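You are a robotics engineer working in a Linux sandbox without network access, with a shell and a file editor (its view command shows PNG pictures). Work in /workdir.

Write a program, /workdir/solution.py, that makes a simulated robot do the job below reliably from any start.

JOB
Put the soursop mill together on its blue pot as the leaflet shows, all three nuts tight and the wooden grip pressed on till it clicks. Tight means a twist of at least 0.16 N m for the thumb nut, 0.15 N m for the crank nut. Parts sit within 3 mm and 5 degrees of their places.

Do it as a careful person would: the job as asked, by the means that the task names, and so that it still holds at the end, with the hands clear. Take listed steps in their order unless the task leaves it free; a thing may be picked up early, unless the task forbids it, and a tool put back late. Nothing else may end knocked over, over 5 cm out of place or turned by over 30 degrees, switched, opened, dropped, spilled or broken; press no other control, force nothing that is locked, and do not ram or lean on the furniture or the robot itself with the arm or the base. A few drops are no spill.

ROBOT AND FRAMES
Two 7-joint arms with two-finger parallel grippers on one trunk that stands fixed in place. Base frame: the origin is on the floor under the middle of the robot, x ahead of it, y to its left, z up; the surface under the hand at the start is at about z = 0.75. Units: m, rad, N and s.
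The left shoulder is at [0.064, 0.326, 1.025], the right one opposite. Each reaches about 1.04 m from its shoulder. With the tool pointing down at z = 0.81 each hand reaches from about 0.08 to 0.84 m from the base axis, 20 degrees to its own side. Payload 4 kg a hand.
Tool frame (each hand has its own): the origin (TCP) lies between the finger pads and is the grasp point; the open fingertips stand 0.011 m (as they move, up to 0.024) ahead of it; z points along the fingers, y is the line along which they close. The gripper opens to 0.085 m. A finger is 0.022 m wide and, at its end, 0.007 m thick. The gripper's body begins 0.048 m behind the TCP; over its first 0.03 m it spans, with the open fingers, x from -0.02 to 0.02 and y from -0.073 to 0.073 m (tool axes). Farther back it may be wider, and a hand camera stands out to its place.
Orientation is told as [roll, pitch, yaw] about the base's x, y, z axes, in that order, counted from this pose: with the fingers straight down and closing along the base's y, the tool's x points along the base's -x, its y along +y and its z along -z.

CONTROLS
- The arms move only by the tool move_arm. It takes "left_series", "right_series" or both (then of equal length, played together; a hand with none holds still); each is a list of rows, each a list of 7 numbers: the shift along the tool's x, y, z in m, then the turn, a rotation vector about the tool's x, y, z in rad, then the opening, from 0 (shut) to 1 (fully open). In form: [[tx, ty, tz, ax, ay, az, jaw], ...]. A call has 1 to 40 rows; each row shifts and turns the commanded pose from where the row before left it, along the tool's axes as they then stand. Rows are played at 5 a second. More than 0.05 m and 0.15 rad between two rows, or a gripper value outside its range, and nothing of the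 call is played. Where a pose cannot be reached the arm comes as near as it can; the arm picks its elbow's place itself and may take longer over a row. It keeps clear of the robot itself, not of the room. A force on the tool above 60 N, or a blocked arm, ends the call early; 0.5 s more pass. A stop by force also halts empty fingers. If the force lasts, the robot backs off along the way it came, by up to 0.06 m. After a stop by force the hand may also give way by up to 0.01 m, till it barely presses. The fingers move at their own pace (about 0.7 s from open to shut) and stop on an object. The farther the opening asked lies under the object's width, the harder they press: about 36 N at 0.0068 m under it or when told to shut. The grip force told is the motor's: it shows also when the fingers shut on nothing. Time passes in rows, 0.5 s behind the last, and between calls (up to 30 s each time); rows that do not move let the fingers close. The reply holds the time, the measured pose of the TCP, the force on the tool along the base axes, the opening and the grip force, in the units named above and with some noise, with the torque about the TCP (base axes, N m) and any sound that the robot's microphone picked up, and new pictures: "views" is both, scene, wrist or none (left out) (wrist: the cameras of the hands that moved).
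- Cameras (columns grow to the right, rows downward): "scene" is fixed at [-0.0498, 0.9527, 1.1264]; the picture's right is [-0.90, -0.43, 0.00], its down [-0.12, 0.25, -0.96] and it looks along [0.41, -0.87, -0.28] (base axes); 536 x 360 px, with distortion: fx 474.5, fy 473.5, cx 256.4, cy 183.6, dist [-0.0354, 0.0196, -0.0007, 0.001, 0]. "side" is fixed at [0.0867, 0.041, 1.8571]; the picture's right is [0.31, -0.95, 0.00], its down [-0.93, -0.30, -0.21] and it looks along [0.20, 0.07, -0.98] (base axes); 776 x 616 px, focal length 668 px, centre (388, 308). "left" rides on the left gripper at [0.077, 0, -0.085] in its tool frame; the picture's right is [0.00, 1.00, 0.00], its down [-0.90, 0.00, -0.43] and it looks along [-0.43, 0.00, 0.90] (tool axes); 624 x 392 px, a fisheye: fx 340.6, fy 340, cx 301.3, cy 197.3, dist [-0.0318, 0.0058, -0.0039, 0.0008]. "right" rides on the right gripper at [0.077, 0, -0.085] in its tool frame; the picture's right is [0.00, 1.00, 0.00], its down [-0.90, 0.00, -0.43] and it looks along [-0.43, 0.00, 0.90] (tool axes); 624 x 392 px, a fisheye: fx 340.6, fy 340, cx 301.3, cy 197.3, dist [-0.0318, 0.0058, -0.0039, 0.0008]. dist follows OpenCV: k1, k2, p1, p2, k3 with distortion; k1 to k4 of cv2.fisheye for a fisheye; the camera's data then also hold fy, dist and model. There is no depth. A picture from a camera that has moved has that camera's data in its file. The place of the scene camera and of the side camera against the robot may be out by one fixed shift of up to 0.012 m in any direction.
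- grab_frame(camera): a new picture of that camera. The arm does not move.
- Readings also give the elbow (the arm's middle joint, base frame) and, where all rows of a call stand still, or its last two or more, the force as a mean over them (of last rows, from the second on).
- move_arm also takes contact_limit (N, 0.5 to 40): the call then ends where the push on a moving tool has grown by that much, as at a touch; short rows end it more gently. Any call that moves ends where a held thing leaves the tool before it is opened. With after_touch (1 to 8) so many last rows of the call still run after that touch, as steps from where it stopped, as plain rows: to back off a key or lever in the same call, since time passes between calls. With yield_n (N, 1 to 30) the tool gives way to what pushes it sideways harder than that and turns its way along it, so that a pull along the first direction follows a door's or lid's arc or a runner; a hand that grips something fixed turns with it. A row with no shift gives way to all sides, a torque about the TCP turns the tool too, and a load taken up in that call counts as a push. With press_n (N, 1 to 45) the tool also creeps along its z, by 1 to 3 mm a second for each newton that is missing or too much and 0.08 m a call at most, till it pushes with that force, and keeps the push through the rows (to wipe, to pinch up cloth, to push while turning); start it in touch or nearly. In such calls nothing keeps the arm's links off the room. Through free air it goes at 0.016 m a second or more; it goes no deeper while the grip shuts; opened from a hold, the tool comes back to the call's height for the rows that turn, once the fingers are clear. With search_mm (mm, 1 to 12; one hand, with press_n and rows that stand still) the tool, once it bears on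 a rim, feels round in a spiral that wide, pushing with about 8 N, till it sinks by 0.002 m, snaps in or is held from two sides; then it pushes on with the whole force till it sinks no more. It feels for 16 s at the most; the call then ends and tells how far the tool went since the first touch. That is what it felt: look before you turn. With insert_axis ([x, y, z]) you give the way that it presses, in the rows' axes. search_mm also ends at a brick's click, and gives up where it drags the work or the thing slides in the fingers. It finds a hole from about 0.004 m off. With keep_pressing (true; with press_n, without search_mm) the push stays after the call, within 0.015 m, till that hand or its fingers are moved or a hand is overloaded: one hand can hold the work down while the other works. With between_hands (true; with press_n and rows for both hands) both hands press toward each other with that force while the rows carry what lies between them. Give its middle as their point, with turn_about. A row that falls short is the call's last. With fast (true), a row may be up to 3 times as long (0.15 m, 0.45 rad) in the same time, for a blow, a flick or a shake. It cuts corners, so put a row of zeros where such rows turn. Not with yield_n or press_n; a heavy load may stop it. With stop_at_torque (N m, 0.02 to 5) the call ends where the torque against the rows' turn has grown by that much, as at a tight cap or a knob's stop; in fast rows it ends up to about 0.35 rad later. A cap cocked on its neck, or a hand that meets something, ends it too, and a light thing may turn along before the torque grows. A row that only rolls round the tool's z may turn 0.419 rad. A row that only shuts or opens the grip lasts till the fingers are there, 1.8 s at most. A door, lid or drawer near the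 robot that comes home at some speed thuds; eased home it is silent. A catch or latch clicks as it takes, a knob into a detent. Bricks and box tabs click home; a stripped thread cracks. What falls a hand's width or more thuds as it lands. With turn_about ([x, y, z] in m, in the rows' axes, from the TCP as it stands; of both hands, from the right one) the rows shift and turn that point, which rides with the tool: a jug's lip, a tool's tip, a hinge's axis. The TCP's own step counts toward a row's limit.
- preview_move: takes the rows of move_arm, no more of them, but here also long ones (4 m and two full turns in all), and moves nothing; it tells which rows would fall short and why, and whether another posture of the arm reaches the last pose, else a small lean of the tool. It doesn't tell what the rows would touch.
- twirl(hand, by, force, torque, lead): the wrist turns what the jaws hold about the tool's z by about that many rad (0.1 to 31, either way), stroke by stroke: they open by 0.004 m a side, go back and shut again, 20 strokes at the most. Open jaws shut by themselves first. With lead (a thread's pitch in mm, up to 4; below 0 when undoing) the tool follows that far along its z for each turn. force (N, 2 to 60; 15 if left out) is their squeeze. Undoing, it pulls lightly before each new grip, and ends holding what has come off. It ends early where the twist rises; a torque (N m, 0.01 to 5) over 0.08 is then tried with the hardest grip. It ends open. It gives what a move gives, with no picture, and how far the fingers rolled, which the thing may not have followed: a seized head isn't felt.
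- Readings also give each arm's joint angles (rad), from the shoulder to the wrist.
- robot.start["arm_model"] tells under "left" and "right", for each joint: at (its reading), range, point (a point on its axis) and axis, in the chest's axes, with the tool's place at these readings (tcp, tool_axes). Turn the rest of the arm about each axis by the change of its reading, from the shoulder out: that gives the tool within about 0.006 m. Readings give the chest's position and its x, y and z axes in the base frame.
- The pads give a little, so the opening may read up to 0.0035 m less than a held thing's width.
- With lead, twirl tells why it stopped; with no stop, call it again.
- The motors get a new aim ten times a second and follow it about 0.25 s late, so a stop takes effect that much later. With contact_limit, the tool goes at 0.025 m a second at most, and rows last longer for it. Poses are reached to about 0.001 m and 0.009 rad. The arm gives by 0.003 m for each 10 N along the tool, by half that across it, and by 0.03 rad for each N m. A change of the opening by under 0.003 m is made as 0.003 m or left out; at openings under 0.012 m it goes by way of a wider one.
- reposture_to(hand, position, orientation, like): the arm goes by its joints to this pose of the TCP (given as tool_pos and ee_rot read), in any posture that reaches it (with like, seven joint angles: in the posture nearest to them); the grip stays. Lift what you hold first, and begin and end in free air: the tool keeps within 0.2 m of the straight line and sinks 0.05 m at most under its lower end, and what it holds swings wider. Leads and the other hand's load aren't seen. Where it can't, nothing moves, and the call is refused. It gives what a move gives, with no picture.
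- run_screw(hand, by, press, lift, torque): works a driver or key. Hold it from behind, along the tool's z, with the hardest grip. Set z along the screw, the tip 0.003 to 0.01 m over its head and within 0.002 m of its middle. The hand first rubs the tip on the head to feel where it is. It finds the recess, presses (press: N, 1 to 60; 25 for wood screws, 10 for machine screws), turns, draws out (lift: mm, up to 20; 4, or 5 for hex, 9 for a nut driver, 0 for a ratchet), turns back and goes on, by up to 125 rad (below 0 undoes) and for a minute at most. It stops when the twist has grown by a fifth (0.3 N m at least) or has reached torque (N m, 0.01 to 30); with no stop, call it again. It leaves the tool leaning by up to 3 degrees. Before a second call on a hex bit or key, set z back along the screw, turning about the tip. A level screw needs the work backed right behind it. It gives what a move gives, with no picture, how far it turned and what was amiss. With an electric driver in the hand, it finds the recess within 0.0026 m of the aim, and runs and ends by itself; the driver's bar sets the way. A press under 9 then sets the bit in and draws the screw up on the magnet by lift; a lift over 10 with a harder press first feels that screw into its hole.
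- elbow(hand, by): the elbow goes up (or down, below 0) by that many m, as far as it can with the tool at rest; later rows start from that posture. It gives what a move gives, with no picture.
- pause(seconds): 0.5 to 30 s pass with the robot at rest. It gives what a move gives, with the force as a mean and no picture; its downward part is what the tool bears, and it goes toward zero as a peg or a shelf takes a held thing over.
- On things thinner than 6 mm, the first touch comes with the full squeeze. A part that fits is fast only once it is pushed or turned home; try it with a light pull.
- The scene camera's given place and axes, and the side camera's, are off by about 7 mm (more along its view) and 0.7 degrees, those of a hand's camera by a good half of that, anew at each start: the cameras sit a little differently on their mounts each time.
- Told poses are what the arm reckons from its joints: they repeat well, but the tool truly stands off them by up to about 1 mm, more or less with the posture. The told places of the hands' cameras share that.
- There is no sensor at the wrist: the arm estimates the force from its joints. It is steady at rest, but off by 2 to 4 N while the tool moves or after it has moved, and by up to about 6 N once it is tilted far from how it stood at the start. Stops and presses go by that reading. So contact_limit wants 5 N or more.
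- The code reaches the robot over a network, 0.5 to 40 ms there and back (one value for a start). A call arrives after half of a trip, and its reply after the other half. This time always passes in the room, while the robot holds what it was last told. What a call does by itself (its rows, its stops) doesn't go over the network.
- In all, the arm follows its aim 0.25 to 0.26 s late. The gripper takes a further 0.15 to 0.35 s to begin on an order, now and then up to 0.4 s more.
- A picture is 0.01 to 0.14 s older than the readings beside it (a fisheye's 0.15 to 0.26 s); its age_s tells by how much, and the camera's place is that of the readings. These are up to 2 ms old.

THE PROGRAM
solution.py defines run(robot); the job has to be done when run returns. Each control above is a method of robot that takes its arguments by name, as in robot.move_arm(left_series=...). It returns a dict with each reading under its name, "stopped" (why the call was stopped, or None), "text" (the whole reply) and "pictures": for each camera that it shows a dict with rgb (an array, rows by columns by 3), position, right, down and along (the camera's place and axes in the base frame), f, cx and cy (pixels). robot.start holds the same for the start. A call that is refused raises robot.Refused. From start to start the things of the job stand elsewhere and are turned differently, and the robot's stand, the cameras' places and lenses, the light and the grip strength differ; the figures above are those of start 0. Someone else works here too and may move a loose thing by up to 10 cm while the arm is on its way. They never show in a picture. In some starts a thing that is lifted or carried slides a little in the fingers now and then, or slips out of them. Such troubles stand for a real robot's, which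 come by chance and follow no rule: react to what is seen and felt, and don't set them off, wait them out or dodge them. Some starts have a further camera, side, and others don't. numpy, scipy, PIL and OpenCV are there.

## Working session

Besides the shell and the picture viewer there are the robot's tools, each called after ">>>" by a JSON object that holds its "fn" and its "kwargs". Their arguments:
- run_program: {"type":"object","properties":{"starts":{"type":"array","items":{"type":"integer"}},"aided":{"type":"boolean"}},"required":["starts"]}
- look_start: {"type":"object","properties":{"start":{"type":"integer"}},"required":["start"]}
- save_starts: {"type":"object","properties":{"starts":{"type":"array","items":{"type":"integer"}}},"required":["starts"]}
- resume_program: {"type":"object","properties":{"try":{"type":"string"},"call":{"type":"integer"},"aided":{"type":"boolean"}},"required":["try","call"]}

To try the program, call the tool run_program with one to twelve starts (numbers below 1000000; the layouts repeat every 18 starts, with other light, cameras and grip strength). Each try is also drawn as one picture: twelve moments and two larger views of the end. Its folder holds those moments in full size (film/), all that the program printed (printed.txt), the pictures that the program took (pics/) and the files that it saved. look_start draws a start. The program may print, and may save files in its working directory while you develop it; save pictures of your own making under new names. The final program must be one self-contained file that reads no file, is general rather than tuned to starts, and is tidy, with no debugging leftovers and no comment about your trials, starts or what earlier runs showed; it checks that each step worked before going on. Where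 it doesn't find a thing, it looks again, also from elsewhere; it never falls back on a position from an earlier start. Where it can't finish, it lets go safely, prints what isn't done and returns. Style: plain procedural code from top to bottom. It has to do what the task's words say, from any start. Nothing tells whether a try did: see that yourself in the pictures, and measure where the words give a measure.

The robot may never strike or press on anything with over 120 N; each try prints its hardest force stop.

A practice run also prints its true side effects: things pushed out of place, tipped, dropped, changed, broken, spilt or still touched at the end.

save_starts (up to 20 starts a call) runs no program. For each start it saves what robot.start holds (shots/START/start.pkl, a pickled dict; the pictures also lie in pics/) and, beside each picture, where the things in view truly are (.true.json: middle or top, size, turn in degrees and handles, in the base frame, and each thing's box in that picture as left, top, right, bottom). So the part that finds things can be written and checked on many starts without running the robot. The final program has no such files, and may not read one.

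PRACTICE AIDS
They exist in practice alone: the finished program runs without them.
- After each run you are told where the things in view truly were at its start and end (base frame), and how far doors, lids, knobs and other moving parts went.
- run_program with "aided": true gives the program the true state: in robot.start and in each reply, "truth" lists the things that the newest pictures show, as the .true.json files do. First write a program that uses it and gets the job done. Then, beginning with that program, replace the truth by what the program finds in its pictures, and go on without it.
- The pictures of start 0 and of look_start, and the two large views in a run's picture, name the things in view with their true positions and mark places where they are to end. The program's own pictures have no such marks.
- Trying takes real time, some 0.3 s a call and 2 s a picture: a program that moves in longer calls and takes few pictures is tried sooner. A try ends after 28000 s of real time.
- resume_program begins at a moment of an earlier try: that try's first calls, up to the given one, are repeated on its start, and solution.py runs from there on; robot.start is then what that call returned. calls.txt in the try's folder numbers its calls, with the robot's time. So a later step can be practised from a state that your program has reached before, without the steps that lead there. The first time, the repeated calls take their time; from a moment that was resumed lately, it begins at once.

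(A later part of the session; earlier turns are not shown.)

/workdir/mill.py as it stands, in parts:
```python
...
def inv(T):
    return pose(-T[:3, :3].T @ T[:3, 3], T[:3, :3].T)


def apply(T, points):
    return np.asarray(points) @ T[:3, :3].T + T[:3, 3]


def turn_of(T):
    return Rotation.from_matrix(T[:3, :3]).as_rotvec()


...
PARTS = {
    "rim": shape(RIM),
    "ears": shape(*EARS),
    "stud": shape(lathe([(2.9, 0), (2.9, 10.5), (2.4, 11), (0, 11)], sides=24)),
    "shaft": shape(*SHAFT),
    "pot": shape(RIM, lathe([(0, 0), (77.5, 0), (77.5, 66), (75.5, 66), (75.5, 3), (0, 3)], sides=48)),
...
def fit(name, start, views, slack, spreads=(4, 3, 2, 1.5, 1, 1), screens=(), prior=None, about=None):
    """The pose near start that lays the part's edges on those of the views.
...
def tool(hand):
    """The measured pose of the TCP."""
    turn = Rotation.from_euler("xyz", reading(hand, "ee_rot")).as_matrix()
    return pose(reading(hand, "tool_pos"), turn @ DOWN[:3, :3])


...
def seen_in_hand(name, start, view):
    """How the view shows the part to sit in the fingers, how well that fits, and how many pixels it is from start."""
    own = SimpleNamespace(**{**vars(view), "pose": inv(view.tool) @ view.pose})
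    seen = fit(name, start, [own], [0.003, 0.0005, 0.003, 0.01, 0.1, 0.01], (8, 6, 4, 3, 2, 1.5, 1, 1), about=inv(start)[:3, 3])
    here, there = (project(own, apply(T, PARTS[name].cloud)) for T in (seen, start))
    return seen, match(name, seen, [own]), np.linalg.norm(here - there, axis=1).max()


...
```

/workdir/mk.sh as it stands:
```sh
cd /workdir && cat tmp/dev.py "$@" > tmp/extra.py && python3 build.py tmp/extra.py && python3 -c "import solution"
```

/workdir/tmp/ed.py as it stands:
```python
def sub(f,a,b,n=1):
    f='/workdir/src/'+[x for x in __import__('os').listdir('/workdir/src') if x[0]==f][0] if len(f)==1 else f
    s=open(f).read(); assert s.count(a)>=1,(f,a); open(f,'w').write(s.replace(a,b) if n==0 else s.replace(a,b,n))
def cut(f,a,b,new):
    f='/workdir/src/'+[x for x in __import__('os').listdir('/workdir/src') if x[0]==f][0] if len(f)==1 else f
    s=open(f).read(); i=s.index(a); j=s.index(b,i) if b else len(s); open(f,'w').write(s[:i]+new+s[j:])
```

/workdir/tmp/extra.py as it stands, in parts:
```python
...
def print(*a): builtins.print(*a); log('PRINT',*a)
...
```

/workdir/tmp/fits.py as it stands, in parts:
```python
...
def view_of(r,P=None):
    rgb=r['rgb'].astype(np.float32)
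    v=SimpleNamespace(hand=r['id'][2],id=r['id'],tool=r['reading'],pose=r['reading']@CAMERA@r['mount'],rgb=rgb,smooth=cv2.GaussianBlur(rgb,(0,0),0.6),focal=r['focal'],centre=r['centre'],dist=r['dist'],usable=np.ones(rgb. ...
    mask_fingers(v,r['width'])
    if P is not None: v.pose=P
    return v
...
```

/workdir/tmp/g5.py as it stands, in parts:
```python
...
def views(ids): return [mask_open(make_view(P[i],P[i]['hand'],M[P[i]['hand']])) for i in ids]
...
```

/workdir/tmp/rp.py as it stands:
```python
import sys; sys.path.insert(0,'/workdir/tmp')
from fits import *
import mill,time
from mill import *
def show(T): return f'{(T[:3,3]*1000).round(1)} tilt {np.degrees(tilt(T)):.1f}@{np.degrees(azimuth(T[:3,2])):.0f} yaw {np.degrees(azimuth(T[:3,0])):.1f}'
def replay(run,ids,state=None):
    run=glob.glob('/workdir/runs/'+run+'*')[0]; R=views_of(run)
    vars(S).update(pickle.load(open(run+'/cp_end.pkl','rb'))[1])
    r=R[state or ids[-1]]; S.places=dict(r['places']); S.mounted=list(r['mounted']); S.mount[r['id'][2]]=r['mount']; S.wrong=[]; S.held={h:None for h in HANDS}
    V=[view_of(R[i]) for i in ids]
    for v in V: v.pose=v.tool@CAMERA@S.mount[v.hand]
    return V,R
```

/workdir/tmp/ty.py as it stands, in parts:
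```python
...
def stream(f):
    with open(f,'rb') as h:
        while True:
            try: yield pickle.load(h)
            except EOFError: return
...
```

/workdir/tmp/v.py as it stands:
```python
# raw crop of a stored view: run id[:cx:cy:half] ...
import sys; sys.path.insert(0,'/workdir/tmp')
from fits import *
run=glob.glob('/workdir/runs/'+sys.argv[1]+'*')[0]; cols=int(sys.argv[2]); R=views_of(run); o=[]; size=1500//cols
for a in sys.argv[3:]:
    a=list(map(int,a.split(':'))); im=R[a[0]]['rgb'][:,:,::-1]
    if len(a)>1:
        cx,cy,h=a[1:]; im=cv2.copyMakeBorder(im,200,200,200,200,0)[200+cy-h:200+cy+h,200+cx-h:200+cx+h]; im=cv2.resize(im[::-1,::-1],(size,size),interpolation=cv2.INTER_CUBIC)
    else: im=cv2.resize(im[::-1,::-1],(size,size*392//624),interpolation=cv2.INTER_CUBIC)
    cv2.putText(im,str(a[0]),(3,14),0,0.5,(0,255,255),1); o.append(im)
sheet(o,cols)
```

```bash
cd /workdir && rm -rf runs/018_start37 runs/018_start43; python3 tmp/sl.py '018' | tail -n +5; sed "s/h\.name/h[0]/g" tmp/sl.py > tmp/sl2.py; python3 tmp/sl2.py 016
```

```text
018_start38
   188 hopper true d [0.8 2.7 1.8] tilt 1 2 g [-0.   0.5  0.9] | score 0.38 px 7.3 d [-0.3  1.1  2.5] [-0.7 -0.9  0. ]
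   297 rotor true d [ 0.9  0.2 -0.4] tilt 36 0 g [-0.5  0.   0.9] | score 0.39 px 4.7 d [-0.1 -0.   0. ] [ 0.  -0.8 -0.1]
018_start39
   299 spring true d [-0.8  0.1  0.2] tilt 0 0 g [0. 0. 1.] | score 0.42 px 4.0 d [-0.9  0.6  3.1] [-0.3  4.  -0. ]
018_start40
   689 crank true d [ 1.2 -1.3  1.2] tilt 0 3 g [ 0. -0.  1.] | score 0.64 px 11.7 d [-1.7  0.2  0.9] [ 0.  -5.8  0.3]
018_start41
   347 spring true d [-0.3  0.8 -0.4] tilt 0 0 g [0. 0. 1.] | score 0.47 px 4.7 d [-2.3  0.   0.2] [-0.  -5.5 -0. ]
018_start42
   276 hopper true d [-0.7  1.4  6.5] tilt 1 2 g [0.  0.5 0.9] | score 0.48 px 11.5 d [-2.2  0.9  6.9] [-0.5 -1.4 -0.1]
016_start18
   87 hopper true d [  5.3  -0.2 -39.6] tilt 0 2 g [0.  0.4 0.9] | None
   130 sieve true d [ -0.4  -0.6 -40.2] tilt 0 0 g [ 0.3 -0.   1. ] | None
   185 rotor true d [ -0.6   0.7 -39.4] tilt 15 15 g [-0.3 -0.1  1. ] | None
   234 spring true d [  0.7   0.  -40.3] tilt 0 1 g [0. 0. 1.] | None
   283 bush true d [ -0.6  -0.4 -39.4] tilt 0 0 g [-0. -0.  1.] | None
   330 bar true d [  0.3  -0.9 -40.7] tilt 0 0 g [ 0. -0.  1.] | None
   387 first thumb nut true d [  0.    0.1 -40.6] tilt 0 0 g [0. 0. 1.] | None
016_start19
   87 hopper true d [  3.2   0.7 -39.3] tilt 0 1 g [-0.   0.5  0.9] | None
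   128 sieve true d [  1.    0.8 -41.5] tilt 0 0 g [0. 0. 1.] | None
   179 rotor true d [ -0.4   0.5 -55.4] tilt 32 33 g [0.3 0.2 0.9] | None
   228 spring true d [  0.4  -0.3 -39.4] tilt 0 0 g [ 0. -0.  1.] | None
   280 bush true d [ -0.3  -0.  -41.2] tilt 44 44 g [0.3 0.  1. ] | None
   311 bush true d [ -0.    0.1 -40.3] tilt 0 0 g [-0.  0.  1.] | None
   358 bar true d [  0.3   0.9 -40.5] tilt 0 0 g [0. 0. 1.] | None
   420 first thumb nut true d [  0.   -0.4 -40. ] tilt 0 0 g [0. 0. 1.] | None
   479 second thumb nut true d [  0.1  -1.1 -39.9] tilt 46 46 g [-0.  -0.2  1. ] | None
   510 second thumb nut true d [  0.8  -0.6 -41.5] tilt 0 0 g [-0. -0.  1.] | None
   575 crank true d [  0.7  -0.3 -40.7] tilt 90 90 g [ 0.7 -0.   0.7] | None
016_start21
   87 hopper true d [  3.7   0.8 -41.1] tilt 0 1 g [0.  0.5 0.9] | None
   130 sieve true d [ -0.3  -0.2 -39.4] tilt 0 0 g [0. 0. 1.] | None
   185 rotor true d [ -0.8  -0.1 -41. ] tilt 0 0 g [0. 0. 1.] | None
   234 spring true d [ -0.4   0.8 -40.3] tilt 0 0 g [-0. -0.  1.] | None
   364 bush true d [ -0.1  -0.6 -40. ] tilt 0 0 g [ 0. -0.  1.] | None
   413 bar true d [  0.8   1.  -40.7] tilt 0 0 g [0. 0. 1.] | None
   475 first thumb nut true d [ -0.   -0.3 -40.3] tilt 0 0 g [-0.  0.  1.] | None
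   535 second thumb nut true d [ -0.1   0.4 -39.5] tilt 0 0 g [0. 0. 1.] | None
   597 crank true d [  0.4   0.3 -40.4] tilt 0 0 g [-0.  0.  1.] | None
   644 crank nut true d [ -0.1   0.3 -39.1] tilt 42 42 g [ 0.  -0.1  1. ] | None
   675 crank nut true d [  0.9   0.7 -40.9] tilt 0 0 g [0. 0. 1.] | None
016_start22
   87 hopper true d [ -0.5  -0.4 -40.6] tilt 0 0 g [0.  0.5 0.9] | None
   131 sieve true d [  0.4   1.  -39.7] tilt 0 0 g [ 0. -0.  1.] | None
   182 rotor true d [  0.4  -1.5 -55.2] tilt 0 0 g [ 0. -0.  1.] | None
   231 spring true d [ -0.2   0.5 -40.8] tilt 0 0 g [ 0. -0.  1.] | None
   287 bush true d [ -1.    0.9 -40. ] tilt 31 29 g [0.2 0.1 1. ] | None
   346 bush true d [  0.2   0.3 -39.3] tilt 0 0 g [0. 0. 1.] | None
   393 bar true d [  1.3  -0.5 -40.2] tilt 0 0 g [0. 0. 1.] | None
   447 first thumb nut true d [  0.5  -0.1 -41.5] tilt 0 0 g [0. 0. 1.] | None
   511 second thumb nut true d [  0.2   0.2 -39.5] tilt 49 48 g [-0.8 -0.   0.6] | None
   542 second thumb nut true d [  2.1 -12.4  10.1] tilt 0 0 g [-0. -0.  1.] | None
   600 second thumb nut true d [ -0.2  -0.3 -40.1] tilt 0 0 g [ 0. -0.  1.] | None
016_start31
   87 hopper true d [ -2.4  -1.  -40.6] tilt 0 1 g [0.  0.5 0.9] | None
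   190 sieve true d [  0.3   0.7 -40.2] tilt 0 0 g [0. 0. 1.] | None
   242 rotor true d [ -1.1  -0.8 -55.5] tilt 0 0 g [-0. -0.  1.] | None
   291 spring true d [  0.3   0.7 -40.6] tilt 0 0 g [ 0. -0.  1.] | None
   340 bush true d [  0.4   0.1 -40.3] tilt 0 1 g [ 0. -0.  1.] | None
   443 bar true d [ -0.8   1.3 -39.8] tilt 0 0 g [0. 0. 1.] | None
016_start35
   136 hopper true d [  2.2   0.4 -40.5] tilt 0 1 g [0.  0.4 0.9] | None
   177 sieve true d [ -1.2  -0.4 -40.5] tilt 0 0 g [ 0. -0.  1.] | None
   231 rotor true d [  1.3   0.6 -40.7] tilt 0 0 g [-0.3 -0.   1. ] | None
   278 spring true d [ -0.1   0.2 -40.7] tilt 0 0 g [ 0.3 -0.   1. ] | None
   388 bush true d [  0.4  -0.1 -39.6] tilt 0 0 g [ 0. -0.  1.] | None
   435 bar true d [ -0.4  -0.3 -40.4] tilt 0 0 g [0. 0. 1.] | None
   489 first thumb nut true d [  2.2  -0.5 -39.1] tilt 0 1 g [0. 0. 1.] | None
   546 second thumb nut true d [ -0.4  -0.6 -40.4] tilt 0 0 g [ 0. -0.  1.] | None
   605 crank true d [ -0.2   0.9 -40.4] tilt 24 24 g [0.  0.4 0.9] | None
   636 crank true d [  0.1  -0.6 -39.9] tilt 0 0 g [-0.3  0.   1. ] | None
   685 crank nut true d [  0.4  -0.6 -39.7] tilt 0 0 g [ 0. -0.  1.] | None
```

```bash
cd /workdir && rm tmp/sl2.py && cat > tmp/e1.py <<'EOF'
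from ed import *
cut('i','    seen = fit(name, start, [own]','    here, there','''    slack = [0.0005 + 0.003 * abs(view.tool[2, 0]), 0.0005, 0.003, 0.01, 0.05 if PARTS[name].radius > 0.035 else 0.01, 0.01]
    seen = fit(name, start, [own], slack, (8, 6, 4, 3, 2, 1.5, 1, 1), about=inv(start)[:3, 3])
''')
EOF
PYTHONPATH=tmp python3 tmp/e1.py && sh mk.sh && cat > tmp/sl.py <<'EOF'
from rp import *
NM={'hopper':'mill hopper','sieve':'sieve disc','rotor':'red paddle rotor','spring':'coil spring','bush':'brass bush','bar':'bridge bar','crank':'crank arm','crank nut':'crank nut','grip':'wooden crank grip','first thumb nut':'thumb nut','second thumb nut':'thumb nut'}
import collections; A=collections.defaultdict(list)
for run in sorted(glob.glob('/workdir/runs/'+sys.argv[1]+'*')):
    prev=None
    for r in stream(run+'/views.pkl'):
        h=r['held']
        if h and prev is not None and not prev['held']:
            def loc(r):
                c=[(apply(inv(r['reading']),t['centre']),t) for t in r['truth'] or [] if t['name']==NM[h.name]]
                return min(c,key=lambda x:np.linalg.norm(x[0])) if c else (np.full(3,np.nan),{'tilt':-1})
            a,b=loc(prev),loc(r); d=(b[0]-a[0])*1000
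            ref=seen_in_hand(h.name,h.pose,view_of(prev))[0]; T,sc,px=seen_in_hand(h.name,ref,view_of(r))
            new=T@inv(ref)@h.pose; m=PARTS[h.name].middle; A[h.name].append((px,sc))
            if np.abs(d).max()>1.6 or px>3: print(run[-2:],r['id'][1],h.name,'true d',d.round(1),'est',((apply(new,m)-apply(h.pose,m))*1000).round(1),f'rot {np.degrees(turn_of(T@inv(ref)))[1]:.1f} px {px:.1f} sc {sc:.2f}')
        prev=r
for n,v in A.items(): v=np.array(v); print(n,len(v),'px',np.sort(v[:,0])[-3:].round(1),'sc',np.sort(v[:,1])[:3].round(2))
EOF
cd tmp; OMP_NUM_THREADS=1 python3 sl.py '01[78]'
```

```text
36 127 hopper true d [0.9 0.9 1.5] est [0.6 1.2 2.2] rot -0.1 px 7.2 sc 0.43
39 139 hopper true d [0.3 1.2 0.8] est [0.5 0.5 1.4] rot -0.1 px 4.4 sc 0.47
40 165 hopper true d [-0.5  0.5 -0. ] est [ 0.2 -0.5  1.5] rot 0.1 px 3.2 sc 0.33
41 191 hopper true d [0.3 0.7 0.4] est [0.3 0.4 1.1] rot -0.2 px 3.3 sc 0.44
42 194 hopper true d [1.  1.2 1.1] est [0.4 0.6 1.8] rot -0.2 px 4.8 sc 0.45
44 138 hopper true d [1.  0.3 0.8] est [0.7 0.9 1.6] rot -0.1 px 6.0 sc 0.45
36 315 hopper true d [1.6 0.5 1.9] est [0.6 1.5 2.2] rot -0.1 px 7.7 sc 0.40
36 832 crank true d [ 0.8 -0.4  1.4] est [-0.3 -0.   2.8] rot -3.9 px 8.1 sc 0.57
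38 188 hopper true d [0.8 2.7 1.8] est [0.2 1.  2.3] rot -0.5 px 7.1 sc 0.36
40 689 crank true d [ 1.2 -1.3  1.2] est [-0.8  0.3  3.6] rot -4.2 px 7.9 sc 0.63
41 191 hopper true d [-0.   0.8  1. ] est [0.4 0.5 0.6] rot -0.0 px 3.0 sc 0.42
42 196 spring true d [ 0.5  0.7 -0.5] est [-0.3 -1.1  0. ] rot -0.4 px 3.2 sc 0.37
42 276 hopper true d [-0.7  1.4  6.5] est [-1.   1.   3.2] rot -0.5 px 6.2 sc 0.36
hopper 13 px [7.1 7.2 7.7] sc [0.32 0.33 0.34]
grip 18 px [1.3 1.5 2.4] sc [0.41 0.51 0.52]
sieve 5 px [1.1 1.1 1.3] sc [0.39 0.43 0.43]
rotor 5 px [0.9 0.9 1.9] sc [0.42 0.47 0.53]
spring 7 px [1.3 2.2 3.2] sc [0.3  0.37 0.37]
bush 6 px [0.7 0.7 0.7] sc [0.5  0.51 0.54]
bar 5 px [1.5 1.9 2.2] sc [0.58 0.58 0.59]
first thumb nut 5 px [0.5 0.5 0.7] sc [0.49 0.49 0.5 ]
second thumb nut 6 px [0.4 0.5 0.7] sc [0.53 0.56 0.56]
crank 6 px [1.7 7.9 8.1] sc [0.38 0.39 0.44]
crank nut 8 px [1.5 1.6 2.8] sc [0.34 0.45 0.56]
```

```bash
cd /workdir/tmp && python3 v.py 018_start40 3 294 297 300 544 547 551 2>&1 | tail -1; grep -E "onseat" ../runs/018_start40/log.txt | cut -c1-40 | tr '\n' ' '
```

```text
KeyError: 294
[147 273s] onseat hopper score 0.09 off  [191 344s] onseat hopper score 0.59 off  [200 355s] onseat sieve score 0.25 off [ [243 416s] onseat sieve score 0.63 off [ [255 439s] onseat rotor score 0.34 off [ [301 509s] onseat rotor score 0.62 off [ [310 524s] onseat spring score 0.21 off  [352 592s] onseat spring score 0.62 off  [361 605s] onseat bush score 0.33 off [- [434 734s] onseat bush score 0.65 off [  [443 748s] onseat bar score 0.28 off [ 0 [489 822s] onseat bar score 0.61 off [ 0 [500 840s] onseat first thumb nut score  [551 1093s] onseat first thumb nut score [560 1105s] onseat second thumb nut scor [652 1434s] onseat second thumb nut scor [663 1457s] onseat crank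 score 0.17 off  [706 1531s] onseat crank score 0.55 off  [715 1549s] onseat crank nut score 0.17  [810 1926s] onseat crank nut score 0.25  [988 2224s] onseat crank nut score 0.25  [1159 2498s] onseat crank nut score 0.25 [1336 2795s] onseat crank nut score 0.23 [1514 3093s] onseat crank nut score 0.23 [1691 3398s] onseat crank nut score 0.24 [1862 3660s] onseat crank nut score 0.24 
```

```bash
cd /workdir && wc -l src/*.py && cat src/a_head.py src/b_shape.py src/c_parts.py
```

```text
   95 src/a_head.py
  100 src/b_shape.py
   68 src/c_parts.py
   77 src/d_vision.py
   56 src/e_fit.py
  345 src/f_arm.py
   90 src/g_look.py
  311 src/h_find.py
  230 src/i_grasp.py
  339 src/j_steps.py
 1711 total
"""Assemble the soursop mill on its blue pot, in the order of the leaflet.

Parts are found with the hand cameras: colour and outline give a first guess, then the edges of a
3-D model are fitted to several views. A pose is a 4 x 4 matrix; units are m, rad, N and s.
"""
from types import SimpleNamespace

import cv2
import numpy as np
from scipy import ndimage
from scipy.spatial import cKDTree
from scipy.spatial.transform import Rotation

MM = 0.001
TABLE = 0.750
BOARD = 0.758
RAILS = 0.768
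UP = np.array([0.0, 0.0, 1.0])
HANDS = ("left", "right")
BOARDS = ("left board", "right board")

S = SimpleNamespace()  # the robot, its last readings and what is known of the room


class Trouble(Exception):
    """A step did not work."""


# ---------------------------------------------------------------- poses

def unit(v):
    v = np.asarray(v, float)
    return v / (np.linalg.norm(v, axis=-1, keepdims=True) + 1e-12)


def wrap(angle, period=2 * np.pi):
    return (angle + period / 2) % period - period / 2


def heading(angle):
    return np.array([np.cos(angle), np.sin(angle), 0.0])


def azimuth(v):
    return np.arctan2(v[1], v[0])


def pose(position=(0, 0, 0), turn=(0, 0, 0)):
    """A pose from a position and a rotation vector or matrix."""
    T = np.eye(4)
    turn = np.array(turn, float)
    T[:3, :3] = turn if turn.ndim == 2 else cv2.Rodrigues(turn)[0]
    T[:3, 3] = position
    return T


def inv(T):
    return pose(-T[:3, :3].T @ T[:3, 3], T[:3, :3].T)


def apply(T, points):
    return np.asarray(points) @ T[:3, :3].T + T[:3, 3]


def turn_of(T):
    return Rotation.from_matrix(T[:3, :3]).as_rotvec()


def shifted(T, by):
    return pose(T[:3, 3] + by, T[:3, :3])


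def turned(T, turn, about):
    """T turned about a point of the base frame."""
    return pose(about, turn) @ pose(-np.asarray(about)) @ T


def tilt(T):
    return np.arccos(np.clip(T[2, 2], -1, 1))


def levelled(T, to=0.0):
    """T with its z axis set upright, or to this tilt, by the shortest turn."""
    return turned(T, unit(np.cross(T[:3, 2], UP) + 1e-7 * T[:3, 0]) * (tilt(T) - to), T[:3, 3])


def spun(T, angle):
    """T turned about its own z axis."""
    return T @ pose(turn=UP * angle)


def gap(A, B):
    return np.linalg.norm(A[:3, 3] - B[:3, 3])


# ---------------------------------------------------------------- shapes, given in mm

def loft(rings, closed=True):
    """A skin over a stack of rings: its triangles, and points on its edges with the normals beside them."""
    v = np.array(rings, float) * MM
    if closed:
        v = np.concatenate([v, v[:, :1]], 1)
    a, b, c, d = v[:-1, :-1], v[:-1, 1:], v[1:, 1:], v[1:, :-1]
    normal = unit(np.cross(c - a, d - b))
    across = np.concatenate([-normal[:1], normal, -normal[-1:]], 0)
    along = np.concatenate([normal[:, -1:], normal, normal[:, :1]] if closed
                           else [-normal[:, :1], normal, -normal[:, -1:]], 1)
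    last = -1 if closed else None
    start, end, n1, n2 = (np.vstack([x.reshape(-1, 3) for x in pair]) for pair in (
        (v[:, :-1], v[:-1, :last]), (v[:, 1:], v[1:, :last]),
        (across[:-1], along[:, :-1][:, :last]), (across[1:], along[:, 1:][:, :last])))
    length = np.linalg.norm(end - start, axis=1)
    count = np.ceil(length / (0.0012 + 0.012 * np.ptp(v[..., 0])) - 1e-3).astype(int)
    edge = np.repeat(np.arange(len(count)), count)
    share = (np.arange(len(edge)) - np.repeat(np.cumsum(count) - count, count) + 0.5) / count[edge]
    triangles = np.concatenate([np.stack([a, b, c], 2), np.stack([a, c, d], 2)]).reshape(-1, 3, 3)
    return dict(triangles=triangles, points=start[edge] + (end - start)[edge] * share[:, None],
                tangents=unit(end - start)[edge], n1=n1[edge], n2=n2[edge], weights=length[edge] / count[edge])


def lathe(profile, x=0.0, y=0.0, sides=32, lobes=0):
    """A turned body. The profile (r, z) runs up the outside; a third number gives the depth of the lobes."""
    a = np.arange(sides) * 2 * np.pi / sides
    rings = []
    for r, z, *depth in profile:
        radius = r - sum(depth) * (1 - np.cos(lobes * a)) / 2
        rings.append(np.c_[x + radius * np.cos(a), y + radius * np.sin(a), np.full(sides, z)])
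    return loft(rings)


def prism(outline, low, high):
    """A convex, anticlockwise outline drawn up from low to high."""
    outline = np.array(outline, float)
    middle = outline * 0 + outline.mean(0)
    return loft([np.c_[xy, np.full(len(xy), z)]
                 for xy, z in ((middle, low), (outline, low), (outline, high), (middle, high))])


def box(x0, x1, y0, y1, low, high):
    return prism([(x0, y0), (x1, y0), (x1, y1), (x0, y1)], low, high)


def arc(x, y, r, start, end, count=8):
    return [(x + r * np.cos(a), y + r * np.sin(a)) for a in np.radians(np.linspace(start, end, count))]


def telling(skin):
    """A small feature that has to count for more than its length."""
    return {**skin, "weights": skin["weights"] * 2.5}


def shape(*skins):
    """A part made of skins."""
    part = SimpleNamespace(**{key: np.concatenate([s[key] for s in skins]) for key in skins[0]})
    t = part.triangles
    normals = np.cross(t[:, 1] - t[:, 0], t[:, 2] - t[:, 0])
    real = np.linalg.norm(normals, axis=1) > 1e-12
    part.triangles, part.normals = t[real], normals[real]
    part.sharp = (part.n1 * part.n2).sum(1) < 0.7
    part.middle = (part.points.min(0) + part.points.max(0)) / 2
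    part.radius = np.linalg.norm(part.points - part.middle, axis=1).max()
    part.cloud = part.points[np.unique(np.round(part.points / (0.002 + part.radius / 60)), axis=0, return_index=True)[1]]
    return part


def hidden(part, eye, points):
    """Which points the part hides from the eye; all in the part's frame."""
    front = ((eye - part.triangles[:, 0]) * part.normals).sum(1) > 0
    a, b, c = (part.triangles[front] - eye).astype(np.float32).transpose(1, 0, 2)
    rays = (points - eye).astype(np.float32)
    rays *= 1 - 0.0012 / np.linalg.norm(rays, axis=1, keepdims=True)
    n = part.normals[front].astype(np.float32)
    hit = rays @ n.T < (a * n).sum(1)
    for p, q in ((a, b), (b, c), (c, a)):
        hit &= rays @ np.cross(p, q).T <= 0
    return hit.any(1)


def contour(part, T, view, most=250, screens=()):
    """Indices and weights of the part's edge points that the view sees, past the screening (part, pose)s."""
    eye = apply(inv(T), view.pose[:3, 3])
    rays = unit(eye - part.points)
    f1, f2 = (rays * part.n1).sum(1) > 0, (rays * part.n2).sum(1) > 0
    weights = part.weights * np.linalg.norm(np.cross(rays, part.tangents), axis=1) * np.where(f1 != f2, 1.0, 0.6)
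    index = np.flatnonzero((f1 != f2) | (part.sharp & f1))
    total = np.cumsum(weights[index])
    index, count = np.unique(index[np.searchsorted(total, (np.arange(most) + 0.5) * total[-1] / most)],
                             return_counts=True)
    seen = ~hidden(part, eye, part.points[index])
    for other, place in screens:
        back = inv(place)
        seen &= ~hidden(other, apply(back, view.pose[:3, 3]), apply(back @ T, part.points[index]))
    return index[seen], count[seen] / most


# ---------------------------------------------------------------- the parts, upright, with the origin under their middle

def ring(r, z, x=0.0):
    """The mouth of a hole in a flat face."""
    return lathe([(r, z + 0.02), (0, z + 0.02)], x, sides=32)


def paddle(start):
    a, z = np.radians(start + np.linspace(0, 108.7, 13)), np.linspace(0, 21.8, 13)
    return loft([np.c_[r * np.cos(a), r * np.sin(a), z + up] for r, up in ((9, 0), (46, 0), (46, 2), (9, 2), (9, 0))],
                closed=False)


RIM = lathe(arc(77.2, 67.7, 2.35, -90, 270, 17), sides=72)
SHAFT = [lathe([(0, 3), (3.5, 3), (3.5, 14.6), (10, 14.6), (10, 24.5), (5, 24.5), (5, 79.7), (0, 79.7)], sides=24),
         box(-3.45, 3.45, -3.45, 3.45, 79.7, 91.2), lathe([(3, 91.2), (3, 101), (2, 102), (0, 102)], sides=16)]
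STUD, PIN = 0.0899, 0.0555
EARS = [skin for x in (-1, 1) for skin in (
    box(91.2 * x - 11.1, 91.2 * x + 11.1, -11.5, 11.5, 61.2, 65.2),
    lathe([(2.9, 65.2), (2.9, 82), (2.4, 82.5), (0, 82.5)], x * STUD / MM, sides=16))]

PARTS = {
    "rim": shape(RIM),
    "ears": shape(*EARS),
    "stud": shape(lathe([(2.9, 0), (2.9, 10.5), (2.4, 11), (0, 11)], sides=24)),
    "shaft": shape(*SHAFT),
    "pot": shape(RIM, lathe([(0, 0), (77.5, 0), (77.5, 66), (75.5, 66), (75.5, 3), (0, 3)], sides=48)),
    "hopper": shape(*EARS, lathe([(43.8, 0), (55, 0), (55, 13), (71, 13), (74, 20), (83.6, 20), (83.6, 21.5), (58.3, 21.5),
                                  (81.7, 65.5), (78.5, 65.5), (52.5, 14), (52.5, 3), (43.8, 3), (43.8, 0)], sides=64)),
    "leaflet": shape(loft([[(x, y, z) for y in np.linspace(210, -210, 15)]
                           for x, z in [*np.linspace((-97, 1), (56, 265), 14), (96, 0)]], closed=False)),
    "left board": shape(loft([[(x, y, 8) for y in np.linspace(134, -134, 6)] for x in np.linspace(-154, 154, 6)], closed=False)),
    "stands": shape(lathe([(8, 8), (8, 29), (4, 29), (4, 8)], 85, -70, 16), lathe([(4, 8), (4, 17.5), (0, 17.5)], -40, -30, 16),
                    box(-60, -20, 84, 92, 8, 18), box(-60, -20, 46, 54, 8, 18),
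                    box(-135, -85, 56, 64, 8, 18), box(-135, -85, -64, -56, 8, 18)),
    "sieve": shape(lathe([(0, 0), (51, 0), (51, 3), (8, 3)], sides=48), ring(45.8, 3),
                   telling(lathe([(8, 3), (8, 19), (5.2, 19), (3.9, 17.5), (3.9, 6), (0, 6)], sides=24))),
    "rotor": shape(paddle(0), paddle(180), *SHAFT),
    "spring": shape(lathe([(6.8, 0), (8.4, 0), (8.4, 21.5), (6.8, 21.5), (6.8, 0)], sides=24)),
    "bush": shape(lathe([(5.7, 0), (11.2, 0), (11.2, 9.1), (5.7, 9.1), (5.7, 0)])),
    "bar": shape(box(-102.6, 102.6, -11.85, 11.85, 0, 6), ring(5.8, 6), ring(3.7, 6, 89.9), ring(3.7, 6, -89.9)),
    "first thumb nut": shape(lathe([(3.4, 0), (7, 0), (7, 5.5), (12.5, 5.5), (12.5, 16), (3.4, 16), (3.4, 0)])),
    "crank": shape(prism(arc(57.5, 0, 9.8, -90, 90, 13) + arc(-7.1, 6.2, 3.6, 90, 180, 5) + arc(-7.1, -6.2, 3.6, 180, 270, 5),
                         0, 12), telling(box(-3.9, 3.9, -3.9, 3.9, 12, 12.02)), box(-3.9, 3.9, -3.9, 3.9, -0.02, 0),
                   telling(lathe([(4, 12), (4, 28.5), (2.5, 30), (0, 30)], PIN / MM, sides=20))),
    "crank nut": shape(lathe([(0, 9), (3.4, 9), (3.4, 0), (7.5, 0), (7.5, 5.3), (14.6, 5.3, 1.8), (14.6, 12.6, 1.8),
                              (13, 16, 1.8), (0, 18)], sides=48, lobes=6)),
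    "grip": shape(lathe([(0, 5), (4, 5), (4, 0), (9.7, 0), (10.7, 1), (10.7, 20), (13.4, 28.8), (12.9, 36.9), (5.7, 41.7),
                         (0, 42)])),
}
PARTS["second thumb nut"], PARTS["right board"] = PARTS["first thumb nut"], PARTS["left board"]


SEATS = {  # in the leaflet's order: the hand that mounts a part, what it sits on, and where on that (mm)
    "hopper": ("left", "pot", (0, 0, 50)),
    "sieve": ("left", "hopper", (0, 0, 3.5)),
    "rotor": ("right", "sieve", (0, 0, 6)),
    "spring": ("right", "rotor", (0, 0, 24.5)),
    "bush": ("right", "rotor", (0, 0, 46)),
    "bar": ("right", "hopper", (0, 0, 65.3)),
    "first thumb nut": ("left", "hopper", (STUD / MM, 0, 71.4)),
    "second thumb nut": ("left", "hopper", (-STUD / MM, 0, 71.4)),
    "crank": ("right", "rotor", (0, 0, 79.7)),
    "crank nut": ("right", "crank", (0, 0, 12)),
    "grip": ("right", "crank", (PIN / MM, 0, 12)),
}
```

```bash
cd /workdir && cat src/d_vision.py src/e_fit.py
```

```text
# ---------------------------------------------------------------- pictures

def edge_directions(image):
    """For each pixel, the doubled direction of its edge, as a vector that is short where there is none."""
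    gx, gy = (cv2.Sobel(image, cv2.CV_32F, *order, scale=1 / 8) for order in ((1, 0), (0, 1)))
    xx, yy, xy, light = (values @ np.ones(3, np.float32) for values in (gx * gx, gy * gy, gx * gy, image))
    return np.dstack([xx - yy, 2 * xy]) / (xx + yy + (light / 60 + 2) ** 2)[..., None]


def make_view(picture, at, mount):
    """A picture taken with the tool at a pose, by a camera that sits off its drawn place by mount."""
    smooth = cv2.GaussianBlur(picture["rgb"].astype(np.float32), (0, 0), 0.6)
    return SimpleNamespace(tool=at, pose=at @ CAMERA @ mount, rgb=picture["rgb"], smooth=smooth, edges=edge_directions(smooth),
                           focal=np.array([picture["f"], picture.get("fy", picture["f"])]),
                           centre=np.array([picture["cx"], picture["cy"]]), dist=np.array(picture["dist"])[:4],
                           usable=np.ones(smooth.shape[:2], np.uint8))


def project(view, points):
    p = (points - view.pose[:3, 3]) @ view.pose[:3, :3]
    r = np.hypot(p[..., 0], p[..., 1]) + 1e-12
    angle = np.minimum(np.arctan2(r, p[..., 2]), 1.4)
    bent = angle * np.polyval([*view.dist[::-1], 1.0], angle ** 2)
    return p[..., :2] * (bent / r)[..., None] * view.focal + view.centre


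def rays_of(view, pixels):
    p = (np.asarray(pixels, float) - view.centre) / view.focal
    bent = angle = np.hypot(p[..., 0], p[..., 1]) + 1e-12
    for _ in range(5):
        angle = bent / np.polyval([*view.dist[::-1], 1.0], angle ** 2)
    return np.concatenate([p * (np.sin(angle) / bent)[..., None], np.cos(angle)[..., None]], -1) @ view.pose[:3, :3].T


def sample(image, pixels, mode=cv2.INTER_LINEAR):
    """The image's values at an array of pixels; zero outside it."""
    flat = pixels.reshape(-1, 2).astype(np.float32)
    rows = np.resize(flat, (-(-len(flat) // 1024), 1024, 2))
    values = cv2.remap(image, rows, None, mode).reshape(-1, *image.shape[2:])
    return values[:len(flat)].reshape(*pixels.shape[:-1], *image.shape[2:])


def in_sight(view, pixels):
    return sample(view.usable, pixels, cv2.INTER_NEAREST) > 0


def pixels_and_normals(view, points, tangents):
    pixels = project(view, points)
    along = unit(project(view, points + tangents * 1e-4) - pixels)
    return pixels, np.stack([along[..., 1], -along[..., 0]], -1)


def nearest_edges(view, pixels, normals, spread):
    """How far along each normal the likeliest edge lies, and how sure that is (0 to 1)."""
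    steps = np.arange(-np.ceil(2.5 * spread + 1), np.ceil(2.5 * spread + 1) + 0.1, 0.5)
    line = pixels[:, None] + steps[:, None] * normals[:, None]
    side = 1.2 * normals[:, None, ::-1] * [1, -1]
    colour = (sample(view.smooth, line - side) + sample(view.smooth, line) + sample(view.smooth, line + side)) / 3
    slope = np.linalg.norm(colour[:, 2:] - colour[:, :-2], axis=2)
    before, here, after = slope[:, :-2], slope[:, 1:-1], slope[:, 2:]
    offset = steps[2:-2] + 0.25 * (after - before) / np.maximum(2 * here - before - after, 1e-3)
    contrast = here / (colour[:, 2:-2].mean(2) + 40)
    strength = contrast ** 2 / (contrast ** 2 + 0.08 ** 2) * (1 + np.minimum(contrast, 0.5)) / 1.5
    peak = (here > before) & (here >= after) & in_sight(view, line[:, 2:-2])
    likely = np.where(peak, strength * np.exp(-0.5 * np.minimum((offset / spread) ** 2, 50)), 0)
    best = likely.argmax(1)[:, None]
    return (np.take_along_axis(np.where(peak, offset, 0), best, 1)[:, 0], np.take_along_axis(likely, best, 1)[:, 0])


def edge_equations(view, points, tangents, weights, spread, about):
    """Offsets to the edges, their weights, and how a shift and a turn of the points would change them."""
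    pixels, normals = pixels_and_normals(view, points, tangents)
    offset, sure = nearest_edges(view, pixels, normals, spread)
    by_shift = np.stack([((project(view, points + d) - pixels) * normals).sum(1) for d in np.eye(3) * 1e-5], 1) / 1e-5
    return offset, sure * weights * in_sight(view, pixels), np.c_[by_shift, np.cross(points - about, by_shift)]


def match(name, T, views, screens=(), spread=1.2):
    """The share of the part's visible edges that lie on edges of the views (0 to 1)."""
    part, found, sought = PARTS[name], 0.0, 0.15 * len(views)
    for view in views:
        index, weights = contour(part, T, view, 160, screens)
        if len(index):
            pixels, normals = pixels_and_normals(view, apply(T, part.points[index]), part.tangents[index] @ T[:3, :3].T)
            weights = weights * in_sight(view, pixels)
            found += (nearest_edges(view, pixels, normals, spread)[1] * weights).sum()
            sought += 0.85 * weights.sum()
    return found / sought


def fit(name, start, views, slack, spreads=(4, 3, 2, 1.5, 1, 1), screens=(), prior=None, about=None):
    """The pose near start that lays the part's edges on those of the views.

    slack tells how far it may well shift along, and turn about, each axis (from prior, if that is given).
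    """
    part, T = PARTS[name], start
    prior = start if prior is None else prior
    about = part.middle if about is None else np.asarray(about)
    stiffness = 1 / np.array(slack, float) ** 2
    for spread in spreads:
        centre = apply(T, about)
        H, b = np.diag(stiffness), -stiffness * np.r_[centre - apply(prior, about), turn_of(T @ inv(prior))]
        for view in views:
            index, weights = contour(part, T, view, 200, screens)
            if len(index):
                offset, weights, J = edge_equations(view, apply(T, part.points[index]), part.tangents[index] @ T[:3, :3].T,
                                                    weights * 90 / (spread + 0.5), spread, centre)
                H, b = H + J.T @ (J * weights[:, None]), b + J.T @ (weights * offset)
        step = np.linalg.solve(H, b)
        T = shifted(turned(T, step[3:], centre), step[:3])
    return T


def fit_mount(hand, T, views):
    """Fit the camera's place on the hand, and the pot's pose, to views of the pot's rim from several sides."""
    rim, mount = PARTS["rim"], S.mount[hand]
    stiffness = 1 / np.array([0.05, 0.05, 0.001] + [0.006] * 3 + [0.01] * 3) ** 2
    for spread in (10, 8, 8, 6, 5, 4, 3, 2, 2, 1.5, 1, 1):
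        H, b = np.diag(stiffness), -stiffness * np.r_[0, 0, T[2, 3] - TABLE, mount[:3, 3], turn_of(mount)]
        for view in views:
            view.pose = view.tool @ CAMERA @ mount
            index, weights = contour(rim, T, view, 400)
            offset, weights, J = edge_equations(view, apply(T, rim.points[index]), rim.tangents[index] @ T[:3, :3].T,
                                                weights * 200 / (spread + 0.5), spread, view.pose[:3, 3])
            J = np.c_[J[:, :3], -J[:, :3] @ view.pose[:3, :3], -J[:, 3:] @ view.pose[:3, :3]]
            H, b = H + J.T @ (J * weights[:, None]), b + J.T @ (weights * offset)
        step = np.linalg.solve(H, b)
        T, mount = shifted(T, step[:3]), mount @ pose(step[3:6], step[6:])
    for view in views:
        view.pose = view.tool @ CAMERA @ mount
    return T, mount
```

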